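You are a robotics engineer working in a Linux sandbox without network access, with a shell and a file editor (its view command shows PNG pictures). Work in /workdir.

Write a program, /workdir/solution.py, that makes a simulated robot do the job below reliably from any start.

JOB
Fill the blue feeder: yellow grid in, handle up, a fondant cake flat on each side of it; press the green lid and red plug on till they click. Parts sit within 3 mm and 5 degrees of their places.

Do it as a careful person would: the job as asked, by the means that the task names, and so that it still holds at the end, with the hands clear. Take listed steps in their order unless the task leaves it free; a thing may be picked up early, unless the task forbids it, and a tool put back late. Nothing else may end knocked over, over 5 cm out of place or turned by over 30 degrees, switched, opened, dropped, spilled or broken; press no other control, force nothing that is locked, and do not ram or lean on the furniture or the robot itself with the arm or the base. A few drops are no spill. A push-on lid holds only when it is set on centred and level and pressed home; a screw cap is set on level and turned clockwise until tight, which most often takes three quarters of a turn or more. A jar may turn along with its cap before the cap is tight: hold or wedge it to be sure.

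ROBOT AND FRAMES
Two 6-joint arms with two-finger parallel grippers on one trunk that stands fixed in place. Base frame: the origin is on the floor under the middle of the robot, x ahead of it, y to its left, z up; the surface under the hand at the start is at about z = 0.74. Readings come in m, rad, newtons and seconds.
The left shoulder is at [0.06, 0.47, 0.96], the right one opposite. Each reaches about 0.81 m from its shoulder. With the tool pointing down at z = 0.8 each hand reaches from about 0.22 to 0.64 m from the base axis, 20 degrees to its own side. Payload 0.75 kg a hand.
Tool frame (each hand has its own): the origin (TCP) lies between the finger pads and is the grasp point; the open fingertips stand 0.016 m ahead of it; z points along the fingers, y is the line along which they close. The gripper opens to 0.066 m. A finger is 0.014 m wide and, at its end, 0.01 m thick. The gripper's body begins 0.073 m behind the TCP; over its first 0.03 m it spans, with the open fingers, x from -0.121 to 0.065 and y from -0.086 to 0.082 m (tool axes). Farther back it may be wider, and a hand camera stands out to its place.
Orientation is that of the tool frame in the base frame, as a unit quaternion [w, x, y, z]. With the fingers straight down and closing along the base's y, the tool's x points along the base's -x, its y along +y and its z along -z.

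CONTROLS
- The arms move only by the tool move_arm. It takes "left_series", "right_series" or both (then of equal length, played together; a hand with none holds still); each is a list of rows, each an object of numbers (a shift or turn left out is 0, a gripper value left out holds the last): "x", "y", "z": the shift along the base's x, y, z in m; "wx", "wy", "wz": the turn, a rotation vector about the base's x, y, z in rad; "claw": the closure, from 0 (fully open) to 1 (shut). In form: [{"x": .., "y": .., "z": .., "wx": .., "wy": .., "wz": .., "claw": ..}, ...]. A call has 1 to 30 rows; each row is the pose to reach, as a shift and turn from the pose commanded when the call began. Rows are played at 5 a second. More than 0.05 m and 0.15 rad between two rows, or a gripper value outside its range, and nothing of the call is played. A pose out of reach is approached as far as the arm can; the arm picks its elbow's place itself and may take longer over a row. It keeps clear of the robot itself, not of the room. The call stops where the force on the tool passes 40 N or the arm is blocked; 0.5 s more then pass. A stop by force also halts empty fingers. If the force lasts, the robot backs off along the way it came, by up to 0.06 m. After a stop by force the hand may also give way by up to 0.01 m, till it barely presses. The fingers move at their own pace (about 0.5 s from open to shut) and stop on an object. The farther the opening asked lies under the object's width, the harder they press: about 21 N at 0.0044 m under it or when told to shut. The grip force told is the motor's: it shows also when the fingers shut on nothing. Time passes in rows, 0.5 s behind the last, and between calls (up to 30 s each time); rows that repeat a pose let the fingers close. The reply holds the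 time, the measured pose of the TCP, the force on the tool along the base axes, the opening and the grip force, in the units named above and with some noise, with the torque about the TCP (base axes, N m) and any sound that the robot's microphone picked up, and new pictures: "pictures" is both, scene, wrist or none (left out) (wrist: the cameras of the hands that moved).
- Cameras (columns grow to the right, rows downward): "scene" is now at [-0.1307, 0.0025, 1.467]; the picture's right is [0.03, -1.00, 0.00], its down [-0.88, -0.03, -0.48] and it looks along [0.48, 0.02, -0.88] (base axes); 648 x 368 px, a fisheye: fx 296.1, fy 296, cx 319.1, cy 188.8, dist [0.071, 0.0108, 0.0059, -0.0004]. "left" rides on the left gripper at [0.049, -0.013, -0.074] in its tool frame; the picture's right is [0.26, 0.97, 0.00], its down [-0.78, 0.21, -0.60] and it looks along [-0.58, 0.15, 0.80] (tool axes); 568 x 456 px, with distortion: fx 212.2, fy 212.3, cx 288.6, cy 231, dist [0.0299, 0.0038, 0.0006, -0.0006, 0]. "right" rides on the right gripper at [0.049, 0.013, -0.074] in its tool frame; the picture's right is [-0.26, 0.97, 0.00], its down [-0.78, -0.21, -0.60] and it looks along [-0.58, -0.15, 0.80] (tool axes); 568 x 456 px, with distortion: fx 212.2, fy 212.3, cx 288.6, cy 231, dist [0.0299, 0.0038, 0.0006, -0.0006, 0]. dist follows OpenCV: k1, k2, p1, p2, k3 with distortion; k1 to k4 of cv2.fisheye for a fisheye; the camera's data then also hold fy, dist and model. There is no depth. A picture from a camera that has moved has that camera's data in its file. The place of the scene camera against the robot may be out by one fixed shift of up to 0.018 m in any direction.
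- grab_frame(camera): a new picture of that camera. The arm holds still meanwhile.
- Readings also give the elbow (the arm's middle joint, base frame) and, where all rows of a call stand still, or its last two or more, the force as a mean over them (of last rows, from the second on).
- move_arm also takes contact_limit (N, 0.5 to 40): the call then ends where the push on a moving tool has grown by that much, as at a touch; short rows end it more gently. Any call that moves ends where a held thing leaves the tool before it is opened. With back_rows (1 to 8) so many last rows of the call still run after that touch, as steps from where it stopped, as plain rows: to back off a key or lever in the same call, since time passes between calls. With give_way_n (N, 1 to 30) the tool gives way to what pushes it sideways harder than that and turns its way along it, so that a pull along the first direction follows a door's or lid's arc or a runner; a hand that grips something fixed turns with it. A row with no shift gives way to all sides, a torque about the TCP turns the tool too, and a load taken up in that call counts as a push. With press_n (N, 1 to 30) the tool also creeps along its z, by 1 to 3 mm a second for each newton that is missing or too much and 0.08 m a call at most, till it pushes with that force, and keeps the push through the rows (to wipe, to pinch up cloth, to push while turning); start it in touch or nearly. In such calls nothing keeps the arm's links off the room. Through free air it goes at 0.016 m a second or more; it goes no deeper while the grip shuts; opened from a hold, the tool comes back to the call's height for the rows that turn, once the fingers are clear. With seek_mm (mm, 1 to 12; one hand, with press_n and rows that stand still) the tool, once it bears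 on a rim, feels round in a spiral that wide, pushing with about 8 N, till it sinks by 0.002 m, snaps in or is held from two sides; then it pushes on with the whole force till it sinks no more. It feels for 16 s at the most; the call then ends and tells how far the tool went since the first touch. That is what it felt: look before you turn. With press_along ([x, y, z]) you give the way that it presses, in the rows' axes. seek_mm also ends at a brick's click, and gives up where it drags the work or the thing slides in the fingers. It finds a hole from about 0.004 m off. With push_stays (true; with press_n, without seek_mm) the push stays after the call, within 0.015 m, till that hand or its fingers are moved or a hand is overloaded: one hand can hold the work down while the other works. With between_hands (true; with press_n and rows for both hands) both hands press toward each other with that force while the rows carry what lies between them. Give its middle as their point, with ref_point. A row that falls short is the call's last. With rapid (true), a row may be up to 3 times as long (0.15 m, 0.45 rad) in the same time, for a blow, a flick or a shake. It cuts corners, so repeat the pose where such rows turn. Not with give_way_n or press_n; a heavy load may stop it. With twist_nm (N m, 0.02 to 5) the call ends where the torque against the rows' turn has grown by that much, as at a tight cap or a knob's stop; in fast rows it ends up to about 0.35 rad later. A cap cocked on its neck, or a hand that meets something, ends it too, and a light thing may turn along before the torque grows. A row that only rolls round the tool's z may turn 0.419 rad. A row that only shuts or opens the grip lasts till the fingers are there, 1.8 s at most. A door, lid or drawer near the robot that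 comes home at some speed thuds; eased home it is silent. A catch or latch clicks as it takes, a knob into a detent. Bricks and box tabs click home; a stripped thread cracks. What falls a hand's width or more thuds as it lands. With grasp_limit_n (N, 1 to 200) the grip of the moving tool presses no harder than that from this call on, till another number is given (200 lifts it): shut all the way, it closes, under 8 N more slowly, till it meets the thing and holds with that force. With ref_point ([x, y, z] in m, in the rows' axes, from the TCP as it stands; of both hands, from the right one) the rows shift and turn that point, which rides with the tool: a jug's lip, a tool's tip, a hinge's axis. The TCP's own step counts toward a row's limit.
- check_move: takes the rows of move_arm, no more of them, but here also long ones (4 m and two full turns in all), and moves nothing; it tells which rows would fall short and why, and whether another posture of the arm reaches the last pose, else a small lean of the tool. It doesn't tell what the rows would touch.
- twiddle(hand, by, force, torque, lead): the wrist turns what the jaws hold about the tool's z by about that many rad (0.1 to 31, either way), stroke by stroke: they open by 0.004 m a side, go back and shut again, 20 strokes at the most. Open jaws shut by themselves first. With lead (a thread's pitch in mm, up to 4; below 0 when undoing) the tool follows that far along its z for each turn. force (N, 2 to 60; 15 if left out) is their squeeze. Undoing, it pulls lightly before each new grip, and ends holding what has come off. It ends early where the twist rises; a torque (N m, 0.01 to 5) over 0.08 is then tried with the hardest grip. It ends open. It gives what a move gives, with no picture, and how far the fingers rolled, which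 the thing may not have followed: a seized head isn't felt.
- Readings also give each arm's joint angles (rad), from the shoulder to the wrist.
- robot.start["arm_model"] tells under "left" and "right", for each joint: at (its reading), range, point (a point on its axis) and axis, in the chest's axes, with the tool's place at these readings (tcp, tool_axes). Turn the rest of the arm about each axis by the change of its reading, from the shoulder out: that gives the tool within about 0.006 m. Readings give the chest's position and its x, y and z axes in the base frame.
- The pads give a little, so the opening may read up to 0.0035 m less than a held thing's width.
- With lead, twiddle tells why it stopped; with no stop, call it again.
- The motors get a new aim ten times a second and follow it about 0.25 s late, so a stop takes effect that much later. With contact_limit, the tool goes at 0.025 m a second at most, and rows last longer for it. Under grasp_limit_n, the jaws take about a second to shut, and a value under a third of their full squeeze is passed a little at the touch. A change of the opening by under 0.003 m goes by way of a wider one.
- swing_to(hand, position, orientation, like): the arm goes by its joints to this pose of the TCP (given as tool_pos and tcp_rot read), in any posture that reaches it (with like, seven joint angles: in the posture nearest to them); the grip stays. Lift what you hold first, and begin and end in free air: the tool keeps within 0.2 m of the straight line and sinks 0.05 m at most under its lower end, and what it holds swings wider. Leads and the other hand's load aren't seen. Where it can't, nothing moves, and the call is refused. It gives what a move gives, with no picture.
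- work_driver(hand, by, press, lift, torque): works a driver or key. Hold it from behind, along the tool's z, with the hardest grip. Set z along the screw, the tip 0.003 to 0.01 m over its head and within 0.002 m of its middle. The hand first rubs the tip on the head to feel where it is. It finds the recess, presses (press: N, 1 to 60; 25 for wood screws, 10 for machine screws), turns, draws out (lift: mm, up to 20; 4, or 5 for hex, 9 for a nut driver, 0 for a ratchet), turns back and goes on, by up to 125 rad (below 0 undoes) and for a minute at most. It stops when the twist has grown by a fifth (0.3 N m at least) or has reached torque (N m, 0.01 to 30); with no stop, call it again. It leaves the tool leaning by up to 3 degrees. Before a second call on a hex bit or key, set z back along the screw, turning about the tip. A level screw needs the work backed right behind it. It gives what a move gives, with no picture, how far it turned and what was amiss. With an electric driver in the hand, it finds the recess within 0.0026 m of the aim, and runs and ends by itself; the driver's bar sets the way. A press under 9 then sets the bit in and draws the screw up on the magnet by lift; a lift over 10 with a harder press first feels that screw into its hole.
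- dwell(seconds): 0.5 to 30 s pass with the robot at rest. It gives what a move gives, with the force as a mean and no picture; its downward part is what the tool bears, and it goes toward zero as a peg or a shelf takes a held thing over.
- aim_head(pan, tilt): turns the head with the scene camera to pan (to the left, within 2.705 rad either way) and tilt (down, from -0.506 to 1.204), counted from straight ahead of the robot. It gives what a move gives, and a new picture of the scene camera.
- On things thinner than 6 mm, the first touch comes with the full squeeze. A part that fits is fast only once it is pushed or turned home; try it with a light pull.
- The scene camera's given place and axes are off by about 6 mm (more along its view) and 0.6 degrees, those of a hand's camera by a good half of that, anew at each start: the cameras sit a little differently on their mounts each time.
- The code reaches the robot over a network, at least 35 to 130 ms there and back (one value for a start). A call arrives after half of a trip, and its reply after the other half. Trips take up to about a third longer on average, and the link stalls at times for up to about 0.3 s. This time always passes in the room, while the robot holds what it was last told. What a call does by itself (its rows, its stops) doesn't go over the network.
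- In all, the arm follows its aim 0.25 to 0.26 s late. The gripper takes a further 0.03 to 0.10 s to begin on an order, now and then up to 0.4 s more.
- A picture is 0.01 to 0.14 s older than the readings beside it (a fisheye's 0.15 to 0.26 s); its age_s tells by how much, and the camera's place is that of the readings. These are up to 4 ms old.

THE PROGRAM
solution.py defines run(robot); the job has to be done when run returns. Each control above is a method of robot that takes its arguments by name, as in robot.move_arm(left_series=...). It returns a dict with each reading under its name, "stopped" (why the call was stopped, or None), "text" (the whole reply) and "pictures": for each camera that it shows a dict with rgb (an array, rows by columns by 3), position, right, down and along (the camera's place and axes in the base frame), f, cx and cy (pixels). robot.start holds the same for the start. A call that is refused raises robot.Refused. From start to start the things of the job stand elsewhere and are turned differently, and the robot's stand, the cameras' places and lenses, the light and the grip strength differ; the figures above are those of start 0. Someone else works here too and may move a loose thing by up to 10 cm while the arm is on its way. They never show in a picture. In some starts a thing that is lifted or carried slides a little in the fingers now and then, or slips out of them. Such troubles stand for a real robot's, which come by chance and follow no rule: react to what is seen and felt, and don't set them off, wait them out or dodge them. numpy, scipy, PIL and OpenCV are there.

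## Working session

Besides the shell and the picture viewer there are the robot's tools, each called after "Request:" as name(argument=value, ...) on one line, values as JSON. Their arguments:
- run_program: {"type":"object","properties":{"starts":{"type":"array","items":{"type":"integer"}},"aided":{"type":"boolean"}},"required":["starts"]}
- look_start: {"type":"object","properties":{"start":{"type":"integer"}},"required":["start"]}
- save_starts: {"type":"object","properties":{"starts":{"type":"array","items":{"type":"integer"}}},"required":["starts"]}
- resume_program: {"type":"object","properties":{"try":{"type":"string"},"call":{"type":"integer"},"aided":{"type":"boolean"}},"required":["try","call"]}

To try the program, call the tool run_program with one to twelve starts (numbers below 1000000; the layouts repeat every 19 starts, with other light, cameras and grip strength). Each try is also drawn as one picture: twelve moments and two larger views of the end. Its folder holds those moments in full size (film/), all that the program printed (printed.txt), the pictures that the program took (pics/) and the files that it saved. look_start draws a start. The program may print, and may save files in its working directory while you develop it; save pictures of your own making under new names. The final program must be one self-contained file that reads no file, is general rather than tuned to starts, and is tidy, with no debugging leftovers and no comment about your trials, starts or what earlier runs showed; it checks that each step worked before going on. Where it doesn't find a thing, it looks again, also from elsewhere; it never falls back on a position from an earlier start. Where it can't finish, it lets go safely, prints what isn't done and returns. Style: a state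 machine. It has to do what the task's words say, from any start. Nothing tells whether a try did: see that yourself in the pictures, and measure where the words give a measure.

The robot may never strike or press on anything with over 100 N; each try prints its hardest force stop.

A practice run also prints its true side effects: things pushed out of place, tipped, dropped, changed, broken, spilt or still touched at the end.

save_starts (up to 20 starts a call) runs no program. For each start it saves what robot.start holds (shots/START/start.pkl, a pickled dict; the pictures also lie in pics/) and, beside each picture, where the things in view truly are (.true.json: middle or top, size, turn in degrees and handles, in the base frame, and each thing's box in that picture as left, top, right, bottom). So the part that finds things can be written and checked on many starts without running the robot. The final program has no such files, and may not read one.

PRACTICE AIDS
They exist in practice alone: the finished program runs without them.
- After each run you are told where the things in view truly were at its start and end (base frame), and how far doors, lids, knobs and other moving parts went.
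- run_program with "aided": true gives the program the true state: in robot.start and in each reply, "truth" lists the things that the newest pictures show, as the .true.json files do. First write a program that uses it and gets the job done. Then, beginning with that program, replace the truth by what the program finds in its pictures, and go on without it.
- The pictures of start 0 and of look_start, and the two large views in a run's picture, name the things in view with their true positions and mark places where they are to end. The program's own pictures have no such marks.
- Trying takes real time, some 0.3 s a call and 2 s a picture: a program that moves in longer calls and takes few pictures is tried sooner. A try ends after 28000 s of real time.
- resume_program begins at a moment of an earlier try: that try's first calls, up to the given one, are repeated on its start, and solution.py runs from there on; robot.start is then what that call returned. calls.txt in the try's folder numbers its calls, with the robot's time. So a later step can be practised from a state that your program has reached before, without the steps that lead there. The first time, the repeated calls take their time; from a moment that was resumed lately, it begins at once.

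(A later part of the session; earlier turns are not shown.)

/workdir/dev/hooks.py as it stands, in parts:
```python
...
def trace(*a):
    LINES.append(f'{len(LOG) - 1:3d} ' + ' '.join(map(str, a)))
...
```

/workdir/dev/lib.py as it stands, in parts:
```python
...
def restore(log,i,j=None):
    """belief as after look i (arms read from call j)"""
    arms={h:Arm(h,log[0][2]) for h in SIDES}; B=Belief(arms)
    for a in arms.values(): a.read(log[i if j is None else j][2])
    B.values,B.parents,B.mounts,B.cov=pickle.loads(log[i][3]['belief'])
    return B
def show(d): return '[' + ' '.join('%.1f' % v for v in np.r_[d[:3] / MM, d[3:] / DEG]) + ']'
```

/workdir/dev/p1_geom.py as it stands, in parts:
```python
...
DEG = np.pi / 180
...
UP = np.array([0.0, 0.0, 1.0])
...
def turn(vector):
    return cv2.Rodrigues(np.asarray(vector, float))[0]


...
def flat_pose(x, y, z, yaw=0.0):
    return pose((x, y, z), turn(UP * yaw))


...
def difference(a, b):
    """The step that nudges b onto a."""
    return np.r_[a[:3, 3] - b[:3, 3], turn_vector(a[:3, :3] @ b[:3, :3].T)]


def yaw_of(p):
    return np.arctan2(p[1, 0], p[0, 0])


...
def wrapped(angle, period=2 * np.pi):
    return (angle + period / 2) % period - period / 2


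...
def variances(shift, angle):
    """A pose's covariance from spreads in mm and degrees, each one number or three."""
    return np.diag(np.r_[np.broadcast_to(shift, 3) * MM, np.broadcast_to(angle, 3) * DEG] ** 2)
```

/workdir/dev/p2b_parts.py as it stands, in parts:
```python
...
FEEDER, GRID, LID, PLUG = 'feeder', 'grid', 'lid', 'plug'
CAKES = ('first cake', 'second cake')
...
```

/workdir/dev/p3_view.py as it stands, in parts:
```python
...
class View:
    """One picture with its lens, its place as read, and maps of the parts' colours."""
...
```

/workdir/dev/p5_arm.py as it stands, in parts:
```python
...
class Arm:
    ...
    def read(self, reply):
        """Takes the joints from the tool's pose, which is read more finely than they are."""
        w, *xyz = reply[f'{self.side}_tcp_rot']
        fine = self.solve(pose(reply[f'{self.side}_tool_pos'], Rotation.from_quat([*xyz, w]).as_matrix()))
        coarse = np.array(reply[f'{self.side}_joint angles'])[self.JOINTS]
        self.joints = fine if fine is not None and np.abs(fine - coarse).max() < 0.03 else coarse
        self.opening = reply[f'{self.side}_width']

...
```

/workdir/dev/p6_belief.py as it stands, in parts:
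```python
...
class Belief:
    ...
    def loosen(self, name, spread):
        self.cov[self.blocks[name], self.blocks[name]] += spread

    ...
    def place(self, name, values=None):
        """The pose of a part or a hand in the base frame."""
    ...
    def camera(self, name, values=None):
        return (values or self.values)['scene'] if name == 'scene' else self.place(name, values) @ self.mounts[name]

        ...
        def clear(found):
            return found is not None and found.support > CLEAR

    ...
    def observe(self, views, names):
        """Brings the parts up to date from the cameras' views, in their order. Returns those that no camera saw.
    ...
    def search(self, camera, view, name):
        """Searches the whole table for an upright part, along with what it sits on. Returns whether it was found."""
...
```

View /workdir/runs/033_start202/film.png

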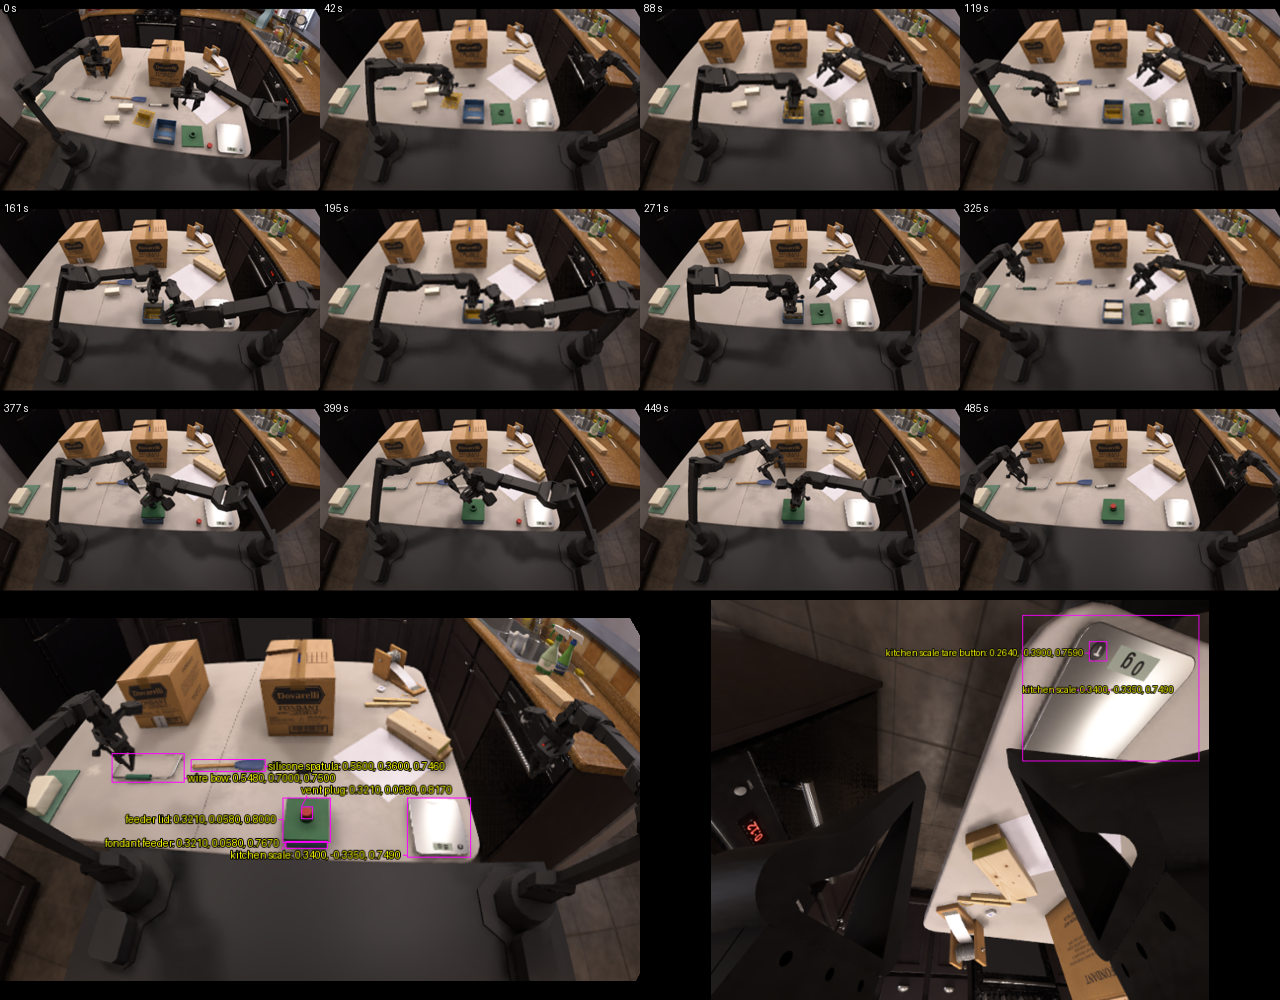

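```bash
cd /workdir; cat > dev/t23.py <<'E'
import glob,re,numpy as np,sys
np.set_printoptions(precision=2,suppress=True,linewidth=200)
R=[]
for f in sorted(glob.glob('runs/*/trace.txt')):
    run=f.split('/')[1]
    if int(run[:3])<int(sys.argv[1]) or run[:3] in('031','032') or run=='029_start86': continue
    L=open(f).read().split('\n'); n=0
    for k,l in enumerate(L):
        m=re.search(r'FINAL offset \w+ cake \[(.*?)\] TRUE (\S+) (\S+) z(\d+) yaw(\S+)',l)
        if m and m.group(4)=='766':
            e=np.array(m.group(1).split(),float); last='== mend' not in L[k+1]
            R.append((e[0],e[1],e[5],float(m.group(2)),float(m.group(3)),float(m.group(5)),n,last)); n=0 if last else n+1
R=np.array(R,float)
def st(t,X): print(t,len(X),'mean',X.mean(0),'sd',X.std(0),'max',np.abs(X).max(0))
st('est-true',R[:,:3]-R[:,3:6]); st('first drop true',R[R[:,6]==0,3:6]); st('first drop est',R[R[:,6]==0,:3]); st('after mend true',R[R[:,6]>0,3:6]); st('after mend est',R[R[:,6]>0,:3]); st('final true',R[R[:,7]>0,3:6]); st('final est',R[R[:,7]>0,:3])
print('mends',np.bincount(R[R[:,7]>0,6].astype(int)))
print(np.sort(np.abs(R[R[:,6]==0,1])))
E
python3 dev/t23.py 22; python3 dev/t23.py 30; cat dev/t13.py
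```

```text
est-true 102 mean [ 0.09  0.13 -0.12] sd [0.71 0.59 0.41] max [1.9 1.5 1. ]
first drop true 74 mean [ 0.18 -0.23  0.05] sd [1.51 1.66 0.79] max [4.9 8.5 4. ]
first drop est 74 mean [ 0.31 -0.14 -0.05] sd [1.35 1.59 0.6 ] max [4.6 7.6 3.4]
after mend true 28 mean [0.21 0.07 0.04] sd [1.07 1.12 0.78] max [2.8 2.5 3. ]
after mend est 28 mean [ 0.19  0.31 -0.12] sd [0.98 0.78 0.72] max [3.4 2.3 2.7]
final true 74 mean [-0.07  0.04 -0.01] sd [0.8  0.77 0.63] max [2.7 2.4 3. ]
final est 74 mean [ 0.08  0.14 -0.13] sd [0.75 0.57 0.51] max [1.7 1.5 2.7]
mends [48 24  2]
[0.  0.  0.1 0.1 0.1 0.1 0.1 0.1 0.1 0.1 0.1 0.1 0.1 0.2 0.2 0.2 0.2 0.2 0.2 0.2 0.2 0.2 0.3 0.3 0.3 0.3 0.3 0.3 0.3 0.3 0.4 0.4 0.4 0.5 0.5 0.5 0.5 0.6 0.6 0.6 0.6 0.6 0.7 0.7 0.7 0.7 0.7 0.7 0.7
 0.8 0.8 0.8 0.9 1.  1.  1.  1.1 1.1 1.3 1.5 1.5 1.7 1.8 1.8 1.9 2.  2.  2.2 2.5 2.6 2.8 3.  7.2 7.6]
est-true 24 mean [ 0.29  0.25 -0.07] sd [0.68 0.63 0.39] max [1.6 1.3 0.8]
first drop true 16 mean [ 0.67 -0.79  0.  ] sd [1.4  2.23 0.61] max [4.3 8.5 2. ]
first drop est 16 mean [ 0.88 -0.6  -0.01] sd [1.4  2.08 0.48] max [3.8 7.6 1.4]
after mend true 8 mean [-0.08 -0.42 -0.12] sd [1.27 0.89 0.6 ] max [2.8 1.5 1. ]
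after mend est 8 mean [ 0.39 -0.06 -0.31] sd [1.36 0.69 0.48] max [3.4 1.5 1.1]
final true 16 mean [-0.22 -0.04 -0.12] sd [0.7  0.73 0.48] max [1.6 1.5 1. ]
final est 16 mean [ 0.1   0.18 -0.21] sd [0.91 0.48 0.37] max [1.6 1.  1.1]
mends [9 6 1]
[0.1 0.2 0.2 0.3 0.5 0.5 0.7 0.7 0.7 0.8 0.8 1.  1.1 2.  2.8 7.6]
exec(open('/workdir/dev/lib.py').read())
# replays the checks of cakes
NOTES=[]
def note(camera,name,s,surprise): NOTES.append(f'{camera[0]}{camera[-1]*(camera[-1]==chr(33))}:{name[:4]} ' + (f'{s.support:.2f}/{s.edges}/{surprise:.0f}' if s else '-'))
E=[]
for run in sys.argv[1:]:
  log=pickle.load(open(f'runs/{run}/log.pkl','rb'))
  if run.startswith('019'): log[0]=pickle.load(open('runs/018_start27/log.pkl','rb'))[0]
  whites={c:View(p).white for c,p in log[0][2]['pictures'].items()}
  for i,(_,kw,rep,ex) in enumerate(log):
    names=ex.get('names',())
    if len(names)!=2 or names[0]!=FEEDER or names[1] not in CAKES or not rep.get('truth'): continue
    cake=names[1]; B=restore(log,i)
    if B.parents[cake]!=FEEDER or (run.startswith('019') and i not in (1,4,41,43,65,67,84,86,107)): continue
    inh=B.values[cake]; seat=flat_pose(0,np.sign(inh[1,3])*.0315,.0067,np.round(yaw_of(inh)/np.pi)*np.pi)
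    B.put(cake,B.place(FEEDER)@seat,FEEDER,variances((2.5,2.5,.3),(.3,.3,2))); B.loosen(FEEDER,variances((3,3,0),(0,0,2)))
    for s in SIDES: B.doubt_arm(s,BACKLASH)
    B.observe({c:View(rep['pictures'][c],whites[c]) for c in ex['bodies']},[FEEDER,cake])
    T=rep['truth']; h=[t for t in T if t['name']=='fondant feeder'][0]; mine=yaw_of(B.place(FEEDER)); yaw=mine+wrapped(h['yaw']*DEG-mine,np.pi)
    tr=min((turn(-UP*yaw)@(np.array(p['centre'])-h['centre'])-seat[:3,3] for p in T if 'cake' in p['name']),key=lambda o:np.hypot(*o[:2]))
    d=difference(B.values[cake],seat); E.append((d[:2]-tr[:2])*1e3)
    print(run,i,show(d),tr[:2]*1e3,E[-1],'  '.join(n for n in NOTES if 'feed' not in n)); NOTES.clear()
print(np.sqrt((np.array(E)**2).mean(0)))
```

```bash
cd /workdir; cat > dev/t24.py <<'E'
exec(open('/workdir/dev/lib.py').read())
# how well does the earlier cake show in the later cake's checks?
NOTES=[]
def note(camera,name,s,surprise): NOTES.append(f'{camera[0]}{camera[-1]*(camera[-1]==chr(33))}:{name[:4]} ' + (f'{s.support:.2f}/{s.edges}/{surprise:.0f}' if s else '-'))
E=[]
for run in sys.argv[1:]:
  log=pickle.load(open(f'{run}/log.pkl','rb'))
  whites={c:View(p).white for c,p in log[0][2]['pictures'].items()}
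  for i,(_,kw,rep,ex) in enumerate(log):
    names=ex.get('names',())
    if len(names)!=2 or names[0]!=FEEDER or names[1] not in CAKES or not rep.get('truth'): continue
    B=restore(log,i); cake=[c for c in CAKES if c!=names[1]][0]
    if B.parents[cake]!=FEEDER or B.parents[names[1]]!=FEEDER: continue
    inh=B.values[cake]; seat=flat_pose(0,np.sign(inh[1,3])*.0315,.0067,np.round(yaw_of(inh)/np.pi)*np.pi)
    B.loosen(cake,variances((2,2,0),(0,0,2)))
    un=B.observe({c:View(rep['pictures'][c],whites[c]) for c in ex['bodies']},[cake])
    T=rep['truth']; h=[t for t in T if t['name']=='fondant feeder'][0]; mine=yaw_of(B.place(FEEDER)); yaw=mine+wrapped(h['yaw']*DEG-mine,np.pi)
    tr=min((turn(-UP*yaw)@(np.array(p['centre'])-h['centre'])-seat[:3,3] for p in T if 'cake' in p['name']),key=lambda o:np.hypot(*o[:2]))
    d=difference(B.values[cake],seat); E.append((d[:2]-tr[:2])*1e3)
    print(run[5:],i,show(d),'before',show(difference(inh,seat)),tr[:2]*1e3,E[-1],'  '.join(NOTES)); NOTES.clear()
print(np.sqrt((np.array(E)**2).mean(0)))
E
python3 dev/t24.py runs/033_* runs/030_* runs/029_start8[57]; grep -B3 -A12 TROUBLE runs/033_start205/trace.txt | cut -c1-250
```

```text
033_start200 131 [-0.2 0.4 -0.3 0.0 0.0 -0.1] before [-1.3 -0.2 -0.0 -0.0 0.0 -0.1] [-0.46  0.49] [ 0.27 -0.06] r:firs 0.86/45/0  s:firs 0.50/23/-1  l:firs 0.83/80/7
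033_start200 152 [-1.0 0.5 -0.3 0.1 -0.1 -0.2] before [-1.3 -0.2 -0.0 -0.0 0.0 -0.0] [-0.46  0.49] [-0.52 -0.02] r:firs 0.86/48/0  s:firs 0.61/23/-1  l:firs 0.75/62/6
033_start201 149 [0.1 0.6 -0.4 -0.1 0.1 -1.1] before [-0.4 0.4 -0.3 -0.0 0.0 -1.1] [-0.62  0.49] [0.72 0.11] r:firs 0.89/49/0  s:firs 0.84/57/1  l:firs 0.90/88/2
033_start202 158 [0.9 -0.4 -0.2 -0.1 0.0 0.1] before [0.0 -0.3 -0.1 -0.0 0.0 0.3] [ 0.52 -1.5 ] [0.34 1.11] r:seco 0.85/51/0  s:seco 0.77/30/0  l:seco 0.83/63/4
033_start202 175 [0.6 -0.5 -0.3 -0.1 -0.0 0.0] before [0.0 -0.3 -0.1 -0.0 0.0 0.3] [ 0.52 -1.5 ] [0.08 0.98] r:seco 0.85/48/0  s:seco 0.69/25/-1  l:seco 0.86/65/5
033_start203 122 [0.1 1.5 -0.3 0.0 0.0 -0.2] before [-1.0 0.7 -0.2 -0.0 0.1 -0.2] [-0.54  0.5 ] [0.68 0.98] r:firs 0.90/45/2  s:firs 0.83/59/1  l:firs 0.84/74/1
033_start204 127 [0.5 0.6 -0.3 0.1 -0.0 -0.3] before [-0.7 0.1 -0.1 0.1 -0.0 -0.1] [-0.8   0.55] [1.28 0.04] r:seco 0.81/70/1  s:seco 0.89/47/0  l:seco 0.81/69/2
033_start205 131 [1.5 0.6 -0.5 0.1 -0.0 -0.1] before [1.1 0.7 -0.3 0.0 -0.0 -0.1] [0.35 1.06] [ 1.13 -0.44] r:seco 0.90/48/1  s:seco 0.84/57/0  l:seco 0.78/50/2
033_start205 155 [1.3 0.5 -0.5 0.0 -0.1 -0.2] before [1.1 0.7 -0.3 0.0 -0.0 -0.1] [0.35 1.06] [ 0.92 -0.58] r:seco 0.90/47/1  s:seco 0.83/57/1  l:seco 0.85/59/3
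033_start205 184 [1.2 0.4 -0.5 0.1 -0.1 -0.3] before [1.1 0.7 -0.3 0.0 -0.0 -0.1] [0.35 1.06] [ 0.88 -0.61] r:seco 0.90/47/1  s:seco 0.83/57/0  l:seco 0.84/59/3
030_start86 169 [-1.0 0.2 -0.2 0.0 -0.1 0.1] before [-0.1 -0.2 -0.2 0.0 -0.0 0.2] [-1.   0.5] [-0.05 -0.33] r:firs 0.87/72/0  s:firs 0.81/30/1  l:firs 0.86/74/4
030_start88 180 [-0.1 0.1 -0.2 -0.1 -0.1 -0.3] before [0.1 0.2 -0.0 -0.1 -0.1 -0.5] [-0.56 -0.5 ] [0.5  0.56] r:firs 0.88/46/0  s:firs 0.89/62/1  l:firs 0.88/86/1
029_start85 173 [-0.3 -0.3 -0.2 -0.1 0.1 -0.3] before [-0.1 -0.2 -0.1 -0.0 -0.0 -0.1] [ 0.2  -0.64] [-0.46  0.34] r:firs 0.82/45/0  s:firs 0.86/57/0  l:firs 0.84/80/3
029_start87 161 [0.1 0.3 -0.0 -0.1 0.1 -0.3] before [0.4 0.1 0.1 -0.0 0.1 -0.5] [-0.62  0.49] [ 0.73 -0.19] r:firs 0.89/61/1  s:firs 0.87/58/0  l:firs 0.91/82/1
[0.71 0.58]
220    see r:plug 0.89/70/3
220 == reach plug
222    see r:plug 0.00/0/-1  r!:plug 0.00/0/-1  r:plug 0.00/0/-1  r:plug 0.00/0/-1
222 TROUBLE the plug isn't where it was
222 == recover plug
223 == choose plug
224    see 
224    searched ['left', 'right', 'scene'] missing [] EST [ 441. -365.  751.] tilt 0 TRUE [(436, -367, 751, 0)]
224 plan plug right 0.0 tilt 0 skew 0 seating 0
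224 == approach plug
226    see r:plug 0.90/69/2
226 == reach plug
228    see r:plug 0.90/74/0
233    steer 1.8/18 0.8/14 0.7/10 0.7/8 1.3/4 0.1/-0 [0.2 -0.1 -0.3 0.6 -0.7 -0.1]
234    see r:plug 0.86/60/0
234    grip error [0.1 0.0 -0.6 0.5 -0.7 -0.1]
```

```bash
cd /workdir; ls; ls dev; wc -l dev/p*.py; ls runs | tail -20
```

```text
dev
dev_bak1
dev_bak2
dev_bak3
dev_bak4
dev_bak5
dev_bak6
dev_bak7
my
pics
runs
shots
solution.py
start0
build.py
cal.py
calls.py
ed.py
fin.py
hooks.py
jt.py
kin0.py
lib.py
mont.py
ov.py
ov2.py
ov3.py
p1_geom.py
p2_shapes.py
p2b_parts.py
p3_view.py
p4_search.py
p5_arm.py
p6_belief.py
p7_plan.py
p8_rig.py
p9_job.py
q.py
rp.py
rp2.py
t1.py
t10.py
t11.py
t12.py
t13.py
t14.py
t15.py
t16.py
t17.py
t18.py
t19.py
t2.py
t20.py
t21.py
t22.py
t23.py
t24.py
t3.py
t4.py
t5.py
t6.py
t7.py
t8.py
t9.py
tr.sh
x1.py
x2.py
x3.py
x4.py
xlib.py
   102 dev/p1_geom.py
   107 dev/p2_shapes.py
    34 dev/p2b_parts.py
   241 dev/p3_view.py
    51 dev/p4_search.py
   115 dev/p5_arm.py
   333 dev/p6_belief.py
   270 dev/p7_plan.py
   197 dev/p8_rig.py
   542 dev/p9_job.py
  1992 total
027_start82
027_start83
028_start79
028_start80
028_start82
028_start83
029_start85
029_start86
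029_start87
030_start86
030_start88
031_start89
032_start89
032_start90
033_start200
033_start201
033_start202
033_start203
033_start204
033_start205
```

```bash
cd /workdir; cat dev/p9_job.py
```

```text
# ------------------------------------------------------------------ the job

HEAD_AIMS = ((0.05, 0.95), (0.5, 0.85), (-0.4, 0.85))
RIM = 54 * MM
PRESSES = {LID: (16, 24, 32), PLUG: (10, 16, 24)}
LOOSE_TOLERANCE = (1.5, 1.5, 2.0)
CAKE_TOLERANCE = (1.7, 1.4, 3.5)
TRIES_PER_STEP, TRIES_PER_GRIP, MOST_MENDS, MOST_STATES = 10, 4, 4, 400


def seems_seated(part, place, seat):
    """Whether a part lies about in a seat. The plug's lean shows poorly from afar, so it doesn't count."""
    shift = apply(place, UP * SHAPES[part].height / 2) - apply(seat, UP * SHAPES[part].height / 2)
    lean, height, distance = {PLUG: (181, 11, 8), LID: (3, 4, 3)}.get(part, (8, 8, 20))
    return lean_of(place) < lean * DEG and abs(shift[2]) < height * MM and np.hypot(*shift[:2]) < distance * MM


class Job:
    """The state machine. Each state is a method that returns the next state, or None at the end."""

    def __init__(self, robot):
        self.rig, self.refusal = Rig(robot), robot.Refused
        self.belief, self.planner = self.rig.belief, self.rig.planner
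        self.todo, self.seats, self.flaws, self.fallen = list(STEPS), {}, [], set()
        self.step = self.plan = self.origin = None
        self.holding = self.released = self.inspected = False
        self.eyes, self.vacated = [], []
        self.setbacks = self.setbacks_in_grip = self.clicks_before = self.mends = 0

    def run(self):
        state = self.survey
        state = getattr(self, getattr(self, 'resume', 'survey'))  #dev
        for count in itertools.count():
            trace('==', state.__name__, self.step.part if self.step else '')  #dev
            checkpoint(self, state)  #dev
            try:
                state = self.give_up() if count == MOST_STATES else state()
            except (Trouble, self.refusal) as trouble:
                print(f'{state.__name__}: {trouble}')
                trace('TROUBLE', trouble)  #dev
                self.setbacks += 1
                self.setbacks_in_grip += 1
                state = self.recover if self.setbacks < TRIES_PER_STEP else self.give_up
            if state is None:
                break
        undone = self.flaws + [f'the {step.part} is not in its place' for step in self.todo]
        print('Not done: ' + '; '.join(undone) if undone else 'The feeder is filled and shut.')

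    # -- where things are and should be

    @property
    def side(self):
        return self.plan.side

    @property
    def clicked(self):
        return self.step.part in PRESSES and self.rig.clicks > self.clicks_before

    def free_seats(self, step):
        return [seat for seat in step.seats
                if not any(np.allclose(seat[:3, 3], taken[:3, 3]) for taken in self.seats.values())]

    def grip_pose(self, height=0.0):
        return raised(self.belief.place(self.step.part) @ self.plan.pick, height)

    def seat_pose(self, height=0.0):
        return raised(self.belief.place(self.step.host) @ self.plan.seat, height)

    def hand_for(self, place):
        """The pose of the hand at which the held part has that pose."""
        return place @ inverse(self.belief.values[self.step.part])

    def offset(self, height=0.0):
        """The shift and turn of the part from that far above its seat, in its host's axes."""
        in_host = inverse(self.belief.place(self.step.host)) @ self.belief.place(self.step.part)
        offset = difference(in_host, raised(self.plan.seat, height))
        offset[5] *= not self.step.round
        return offset

    def fingertips_over_rim(self):
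        hand = inverse(self.belief.place(FEEDER)) @ self.belief.place(self.side)
        return apply(hand, FINGERTIPS)[:, 2].min() - RIM

    def grip_holds(self):
        opening, width = self.rig.arms[self.side].opening, self.step.grip_width
        return max(1.0 * MM, width - 5.5 * MM) < opening < width + 3 * MM

    # -- looking

    def watch(self, cameras, *names):
        """Looks at parts that have to be in sight for the step to go on."""
        if self.holding and not self.grip_holds():
            raise Trouble(f'the {self.step.part} has left the fingers')
        unseen = self.rig.look(cameras, *names)
        for name in unseen:
            if self.belief.parents[name] not in SIDES:
                self.belief.lose(name)
        if unseen:
            raise Trouble(f'the {unseen[0]} isn\'t where it was')

    def watch_seat(self):
        self.watch(self.eyes, self.step.part, self.step.host)
        trace('   offset', show(self.offset()), 'in hand', show(difference(self.belief.values[self.step.part], inverse(self.plan.grip))), true_offset(self))  #dev

    def lookouts(self):
        """Takes pictures from ever more places, and yields the views."""
        rig = self.rig
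        yield rig.snap([*SIDES, 'scene'])
        free = [side for side in SIDES if not self.belief.held_by(side)]
        for side in sorted(SIDES, key=free.__contains__, reverse=True):
            rig.park(side)
        for aim in (*HEAD_AIMS, HEAD_AIMS[0]):
            yield rig.aim_head(*aim)
        for side in free:
            sign = 1 if side == 'left' else -1
            for x, y in ((0.3, 0.4), (0.5, 0.4), (0.48, 0.15), (0.3, 0.15)):
                heading = np.arctan2(y - 0.47, x) * sign
                rig.travel(side, rig.joints_for(side, pose((x, y * sign, 0.9), hand_rotation(heading, 0))))
                yield rig.snap([side])
            rig.park(side)

    def search(self, views, name):
        if name in self.fallen:
            seat = [self.seat_pose()] if self.step.host in self.belief.known() else []
            return self.belief.search_fallen(views, name, [self.belief.place(name), *seat])
        return any(self.belief.search(camera, view, name) for camera, view in views.items())

    def find(self, *names):
        """Searches for those of the parts whose places aren't known."""
        missing, lookouts = [name for name in names if name not in self.belief.known()], self.lookouts()
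        while missing:
            views = next(lookouts, None)
            if views is None:
                self.setbacks += TRIES_PER_STEP // 2
                raise Trouble(f'the {missing[0]} is nowhere to be seen')
            missing = [name for name in missing if not self.search(views, name)]
            overlay(self.rig, list(views), names)  #dev
            trace('   searched', list(views), 'missing', missing, true_pose(self))  #dev

    def post(self, side, target, keep_clear):
        """Sets an empty hand where its camera sees the target. Returns whether there is such a place."""
        viewpoint = self.planner.viewpoint(side, target, keep_clear)
        path = None if viewpoint is None else self.planner.route(side, viewpoint)
        if path is None:
            self.rig.park(side)
            return False
        self.rig.set_opening(side, OPEN)
        if np.abs(viewpoint - self.rig.arms[side].joints).max() > 0.03:
            self.rig.follow(side, path)
        return True

    def go_near(self, name):
        """Has the nearer hand look at a part. Returns the cameras that should see it."""
        place = self.belief.place(name)
        side = SIDES[int(place[1, 3] < 0)]
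        self.rig.park(other(side))
        posted = self.post(side, place, self.planner.balls(other(side), self.rig.arms[other(side)].joints))
        return [side] * posted + ['scene']

    def post_observer(self):
        """Has the free hand look on while the part goes into its seat."""
        rig, side, step = self.rig, self.side, self.step
        postures = [rig.joints_for(side, self.hand_for(self.seat_pose(up))) for up in (step.drop, step.entry + 0.03)]
        holder = np.vstack([self.planner.balls(side, joints) for joints in (*postures, rig.arms[side].joints)])
        posted = self.post(other(side), self.seat_pose(step.entry), holder)
        self.eyes = [other(side), 'scene', side] if posted else ['scene', side]

    # -- moving the held part

    def over_seat(self, height):
        """The pose to steer the held part to, that far above its seat. A round part keeps its turn."""
        goal = self.seat_pose(height)
        spin = difference(self.belief.place(self.step.part), goal)[5] * self.step.round
        return goal @ flat_pose(0, 0, 0, spin)

    def bring_over_seat(self, height, tolerance):
        """Steers the held part that far above its seat, and looks. Returns how far off it is, in tolerances."""
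        self.rig.bring(self.side, self.step.part, self.over_seat(height), tolerance)
        self.watch_seat()
        return misfit(self.belief.place(self.step.part), self.over_seat(height), tolerance)

    def press_home(self):
        """Presses ever harder till the part clicks."""
        for force in PRESSES[self.step.part]:
            if not self.clicked:
                self.rig.bear_down(self.side, force)
                self.rig.ease_off(self.side)
                self.touched()

    def set_fingertips_on_part(self):
        """Brings the empty, half shut fingers down on top of a part that lies in its seat."""
        rig, side, part = self.rig, self.side, self.step.part
        self.released, touch = True, touching(UP * SHAPES[part].height, self.plan.grip[:3, :3])
        rig.set_opening(side, self.step.grip_width - 25 * MM)
        above = raised(self.belief.place(part) @ touch, 0.025)
        if sideways(difference(self.belief.place(side), above)) > 0.03:
            rig.travel(side, rig.joints_for(side, raised(above, 0.03)))
        rig.glide(side, above)
        self.watch(self.eyes, self.step.host)
        rig.bring(side, side, raised(self.belief.place(part) @ touch, 2 * MM), LOOSE_TOLERANCE)

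    def leave_in_seat(self, offset):
        """Takes the part to lie flat in its seat, shifted and turned about that far."""
        step, rest = self.step, nudged(self.plan.seat, offset * [1, 1, 0, 0, 0, 1])
        spread = variances((2.5, 2.5, 0.3), (0.3, 0.3, 2)) if step.part in CAKES else variances(1.5, (1, 1, 2))
        self.belief.put(step.part, self.belief.place(step.host) @ rest, step.host, spread)
        self.belief.loosen(self.belief.root(step.host), variances((3, 3, 0), (0, 0, 2)))
        self.released = True

    def mark_fallen(self):
        part = self.step.part
        self.belief.put(part, self.belief.place(part), None, variances(20, 20))
        self.belief.lose(part)
        self.fallen.add(part)

    def touched(self):
        """Allows for the part and its host having shifted each other."""
        self.belief.loosen(self.belief.root(self.step.host), variances((1.5, 1.5, 0), (0, 0, 1)))
        self.belief.loosen(self.step.part, variances(0.5, 1))

    # -- states

    def survey(self):
        """Takes the hands out of the head camera's sight and finds the parts."""
        for side in SIDES:
            self.rig.park(side)
        if self.rig.calibrated != set(SIDES):
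            self.rig.snap(SIDES)
            self.rig.calibrate()
        views = self.rig.aim_head(*HEAD_AIMS[0])
        for name in SHAPES:
            self.search(views, name)
        trace('known', self.belief.known())  #dev
        return self.choose

    def choose(self):
        """Picks the next step, and the hand, grip and seat for it. The cakes go in either order."""
        if not self.todo:
            return self.finish
        steps = [step for step in self.todo if step.seats is self.todo[0].seats]
        self.find(steps[0].host, *(step.part for step in steps))
        ways = [[(self.planner.plan(step, seat), step) for step, seat in zip(steps, seats)]
                for seats in itertools.permutations(self.free_seats(steps[0]))]
        way = min(ways, key=lambda way: sum(min(plan.cost, 1e3) for plan, _ in way))
        plan, self.step = min(way, key=lambda entry: (entry[1].part not in self.fallen, entry[0].cost))
        place = self.belief.place(self.step.part)
        if self.step.part in CAKES and abs(place[2, 1]) > np.sin(47 * DEG):
            plan = self.planner.rolling(self.step)
        if self.step.part == PLUG and lean_of(place) > 35 * DEG:
            plan = min(plan, self.planner.righting(self.step, self.vacated), key=lambda plan: plan.cost)
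        if plan.side is None:
            print(f'choose: no hand can take the {self.step.part} to its place')
            return self.give_up if self.inspected else self.inspect
        self.setbacks += plan.purpose != SEATING
        if self.setbacks > TRIES_PER_STEP:
            return self.give_up
        self.plan = plan
        trace('plan', self.step.part, self.side, round(self.plan.cost, 1), 'tilt', round(-np.arcsin(self.grip_pose()[2, 0]) / DEG), 'skew', round(np.arcsin(self.plan.pick[2, 1]) / DEG), plan.purpose, round(lean_of(self.seat_pose()) / DEG))  #dev
        return self.approach

    def inspect(self):
        """Looks from nearby at a part that seems out of reach, and at its host."""
        self.inspected = True
        for name in (self.step.part, self.step.host):
            self.watch(self.go_near(name), name)
        return self.choose

    def approach(self):
        """Goes above the part, and makes sure that it is still there and that the plan still holds."""
        rig, side, planned = self.rig, self.side, self.grip_pose()
        rig.set_opening(side, self.step.grip_width + 0.02)
        rig.travel(side, rig.joints_for(side, self.grip_pose(0.06)))
        self.watch([side], self.step.part)
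        moved = sideways(difference(self.grip_pose(), planned)) > 0.03
        if self.plan.purpose == ROLLING:
            return self.choose if moved else self.roll
        return self.choose if moved or self.planner.cost(self.step, self.plan) > self.plan.cost + 5 else self.reach

    def reach(self):
        """Brings the open fingers down on either side of the part."""
        rig, side, part = self.rig, self.side, self.step.part
        hover = self.belief.top(part) - self.grip_pose()[2, 3] + 16 * MM
        for _ in range(4):
            rig.glide(side, self.grip_pose(hover))
            self.watch([side], part)
            if sideways(difference(self.belief.place(side), self.grip_pose())) < 6 * MM:
                rig.bring(side, side, self.grip_pose(), LOOSE_TOLERANCE)
                self.watch([side], part)
                miss = difference(self.belief.place(side), self.grip_pose())
                trace('   grip error', show(miss))  #dev
                if sideways(miss) < 3 * MM and (-2.5 if self.step.round else -3.5) * MM < miss[2] < 2.5 * MM:
                    return self.grasp
                if miss[2] > 8 * MM:
                    self.belief.lose(part)
                    raise Trouble(f'the fingers have landed on something beside the {part}')
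                rig.rise(side, hover)
        raise Trouble(f'the fingers won\'t come to the {part}')

    def roll(self):
        """Presses on a cake that lies on its side, near an edge, and draws that edge along till the cake falls flat."""
        rig, side, part = self.rig, self.side, self.step.part
        rig.set_opening(side, OPEN)
        rig.glide(side, self.grip_pose(0.025))
        self.watch([side], part)
        rig.bring(side, side, self.grip_pose(2 * MM), LOOSE_TOLERANCE)
        start, bend = self.grip_pose(), rig.bend(side, 8)
        way = difference(self.belief.place(part) @ self.plan.grip, start)
        self.mark_fallen()
        rig.follow(side, [rig.joints_for(side, nudged(start, way * [share, share, share ** 2, 0, 0, 0])) + bend
                          for share in np.linspace(0, 1, 9)], 0.3)
        rig.rise(side, 0.08)
        return self.locate

    def grasp(self):
        """Shuts the fingers, which centre the part between them, and lifts it."""
        rig, side, part = self.rig, self.side, self.step.part
        self.origin, planned = self.belief.place(part), inverse(self.plan.grip)
        rig.set_opening(side, 0)
        trace('   width', rig.arms[side].opening)  #dev
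        if not self.grip_holds():
            rig.set_opening(side, self.step.grip_width + 0.016)
            self.mark_fallen()
            raise Trouble(f'the fingers missed the {part}')
        if part in CAKES and rig.arms[side].opening < self.step.grip_width - 2.7 * MM:
            rig.set_opening(side, OPEN)
            self.belief.put(part, self.belief.resting(part, self.origin, [90 * DEG, 0, 0]), None, variances(3, 2))
            raise Trouble(f'the {part} lies on its side')
        shift = difference(inverse(self.belief.place(side)) @ self.origin, planned) * [1, 0, 1, 0, 1, 0]
        spread = variances((1.5, 0.5, 1.5), (1, 2, 2.5 if part == LID else 0.7))
        self.belief.put(part, self.belief.place(side) @ nudged(planned, shift), side, spread)
        self.holding, self.setbacks_in_grip, self.mends = True, 0, 0
        self.vacated += [self.origin] * (part not in self.fallen)
        rig.rise(side, 0.03)
        self.watch([side], part)
        trace('   in hand', show(difference(self.belief.values[part], planned)))  #dev
        return self.carry

    def carry(self):
        """Takes the part above its seat, with the other hand looking on."""
        rig, side, step = self.rig, self.side, self.step
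        if self.plan.purpose == RIGHTING:
            self.origin = self.seat_pose()
            return self.set_down
        self.find(step.host)
        grip = inverse(self.belief.values[step.part])
        cost, seat = self.planner.best_turn(step, side, grip, self.plan.seat, self.planner.obstacles())
        if np.isfinite(cost):
            self.plan = self.plan._replace(seat=seat)
        elif self.setbacks_in_grip:
            return self.set_down
        self.post_observer()
        self.watch(self.eyes, step.host)
        before = rig.arms[other(side)].joints
        rig.travel(side, rig.joints_for(side, self.hand_for(self.seat_pose(step.entry + 0.03))))
        if other(side) not in self.eyes or np.abs(rig.arms[other(side)].joints - before).max() > 0.1:
            self.post_observer()
        self.belief.loosen(step.part, variances(0.3, (0.3, 1.5, 0.3)))
        self.watch_seat()
        if sideways(self.offset()) > 0.025:
            raise Trouble(f'the {step.part} hasn\'t come above its place')
        return self.align

    def align(self):
        """Brings the part right above the rim that it has to pass."""
        step, cake = self.step, self.step.part in CAKES
        for attempt in range(6):
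            off = self.bring_over_seat(step.entry + 7 * MM, LOOSE_TOLERANCE if cake else step.tolerance)
            if off < 1.4 + 0.2 * attempt and leaning(self.offset()) < 2 * DEG:
                return self.lower_cake if cake else self.lower
        raise Trouble(f'the {step.part} won\'t line up with its place')

    def lower(self):
        """Lowers the part past the rim and, unless it has caught there, all the way."""
        rig, step = self.rig, self.step
        rig.steer(self.side, step.part, self.over_seat(max(step.entry - 10 * MM, 1.5 * MM)), step.tolerance)
        self.make_sure_below(step.entry - 2.5 * MM)
        if step.part in PRESSES:
            return self.press
        rig.glide(self.side, self.hand_for(self.seat_pose(-3 * MM)))
        self.make_sure_below(5 * MM)
        return self.release

    def make_sure_below(self, height):
        self.touched()
        self.watch_seat()
        offset = self.offset()
        if offset[2] > height or sideways(offset) > 3 * MM or leaning(offset) > 3.5 * DEG:
            raise Trouble(f'the {self.step.part} has caught on the {self.step.host}')

    def lower_cake(self):
        """The fingers don't fit in beside a cake, so it is lowered till their tips are just above the rim."""
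        for attempt in range(8):
            off = self.bring_over_seat(self.offset()[2] - self.fingertips_over_rim() + 4 * MM, self.step.tolerance)
            trace('   tips', round(self.fingertips_over_rim() / MM, 1), 'off', round(off, 2))  #dev
            if off < 1.15 + 0.1 * attempt and 1.3 * MM < self.fingertips_over_rim() < 7 * MM:
                return self.release
        raise Trouble(f'the {self.step.part} won\'t come down on its place')

    def press(self):
        """Presses the lid or the plug home while it is still held."""
        self.press_home()
        return self.release

    def release(self):
        """Opens the fingers and takes the hand up."""
        self.holding = False
        self.leave_in_seat(self.offset() * (self.step.part in CAKES))
        self.rig.set_opening(self.side, self.step.grip_width + 0.016)
        self.rig.rise(self.side, 0.07 - self.step.drop)
        return self.check

    def check(self):
        """Measures how the part has come to rest."""
        rig, step = self.rig, self.step
        unseen = step.part in rig.look(self.eyes, step.host, step.part)
        if unseen:
            rig.park(self.side)
            unseen = step.part in rig.look([other(self.side), 'scene'], step.host, step.part)
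        offset = self.offset()
        trace('FINAL offset', step.part, show(offset), true_offset(self))  #dev
        self.released = False
        if not self.clicked:
            proud = 3.5 * MM if step.part in PRESSES else 2.5 * MM
            if unseen or abs(offset[2]) > proud or leaning(offset) > 4 * DEG:
                self.mends += 2
                self.mark_fallen()
                raise Trouble(f'the {step.part} doesn\'t lie flat in its place')
            if step.part in PRESSES and self.mends < MOST_MENDS:
                return self.tamp
            if step.part in PRESSES:
                self.mark_fallen()
                raise Trouble(f'the {step.part} won\'t click')
        if step.part in CAKES:
            if misfit(self.belief.place(step.part), self.seat_pose(), CAKE_TOLERANCE) > 1 + 0.15 * self.mends:
                if self.mends < MOST_MENDS:
                    return self.mend
                self.flaws.append(f'the {step.part} lies off its place')
        self.seats[step.part] = self.plan.seat
        self.todo.remove(step)
        self.setbacks, self.mends, self.inspected, self.clicks_before = 0, 0, False, rig.clicks
        return self.choose

    def mend(self):
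        """Slides a cake to its place with the fingertips, which hold its top better than the grid its underside."""
        rig, side, part = self.rig, self.side, self.step.part
        self.mends += 1
        self.set_fingertips_on_part()
        rig.bear_down(side, 6)
        in_hand = inverse(self.belief.place(side)) @ self.belief.place(part)
        rig.steer(side, side, raised(self.seat_pose() @ inverse(in_hand), 0.01), (0.6, 0.5, 1.5))
        rig.ease_off(side, 0.06)
        self.leave_in_seat(np.zeros(6))
        rig.rise(side, 0.03)
        return self.check

    def tamp(self):
        """Presses on top of a part that hasn't clicked home in the grip, or has popped loose again."""
        self.mends += 2
        self.set_fingertips_on_part()
        self.press_home()
        self.rig.rise(self.side, 0.03)
        return self.check

    def recover(self):
        """Gets the hand clear after a setback, and goes on from whatever it still holds."""
        if self.plan is None or self.step.part in self.seats:
            return self.choose
        rig, side, part = self.rig, self.side, self.step.part
        if self.holding and self.clicked:
            return self.release
        if self.holding and not self.grip_holds():
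            self.holding = False
            self.mark_fallen()
        if not self.holding and rig.arms[side].opening < self.step.grip_width + 2 * MM and part not in self.fallen:
            rig.set_opening(side, self.step.grip_width + 0.012)
        underside = self.belief.place(part if self.holding else side)[2, 3]
        if underside < TABLE + 0.11:
            rig.rise(side, TABLE + 0.12 - underside)
        if not self.holding:
            return self.check if self.released else self.locate if part in self.fallen else self.choose
        self.belief.cov += self.belief.leeway(part)
        self.watch([side], part)
        return self.carry if self.setbacks_in_grip < TRIES_PER_GRIP else self.set_down

    def locate(self):
        """Finds a part that has fallen. If it has dropped into its place, it stays there."""
        step = self.step
        self.rig.set_opening(self.side, OPEN)
        if step.host in self.belief.known():
            self.rig.look(self.eyes, step.host)
        self.find(step.host, step.part)
        place = inverse(self.belief.place(step.host)) @ self.belief.place(step.part)
        for seat in self.free_seats(step) if self.plan.purpose == SEATING and self.mends < MOST_MENDS else []:
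            if self.clicked or seems_seated(step.part, place, seat):
                seat = self.planner.best_turn(step, self.side, self.plan.grip, seat, self.planner.obstacles())[1]
                self.plan = self.plan._replace(seat=seat)
                spin = wrapped(yaw_of(place) - yaw_of(seat), np.pi)
                self.leave_in_seat(np.r_[difference(place, seat)[:5], spin] * (step.part not in PRESSES))
                return self.check
        if step.part == PLUG:
            views = self.rig.snap(self.go_near(PLUG))
            self.belief.observe(views, [LID])
            self.belief.lose(PLUG)
            self.search(views, PLUG)
            overlay(self.rig, list(views), [PLUG])  #dev
            trace('   searched near', true_pose(self))  #dev
        return self.choose

    def set_down(self):
        """Puts the held part back on the table."""
        rig, side, part = self.rig, self.side, self.step.part
        rig.travel(side, rig.joints_for(side, self.hand_for(raised(self.origin, 0.04))))
        rig.bring(side, part, self.origin, LOOSE_TOLERANCE)
        rig.ease_off(side)
        rig.set_opening(side, self.step.grip_width + 0.02)
        self.holding = False
        self.belief.put(part, self.origin, None, variances((4, 4, 0.1), (0.1, 0.1, 4)))
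        rig.rise(side, 0.06)
        if part not in self.fallen:
            return self.choose
        self.mark_fallen()
        return self.locate

    def give_up(self):
        """Lets go safely."""
        try:
            if self.holding and self.clicked:
                self.release()
            elif self.holding and self.grip_holds():
                self.set_down()
            self.finish()
        except (Trouble, self.refusal) as trouble:
            print(f'give_up: {trouble}')

    def finish(self):
        for side in sorted(SIDES, key=lambda side: self.plan is not None and side != self.side):
            self.rig.park(side)


def run(robot):
    Job(robot).run()
```

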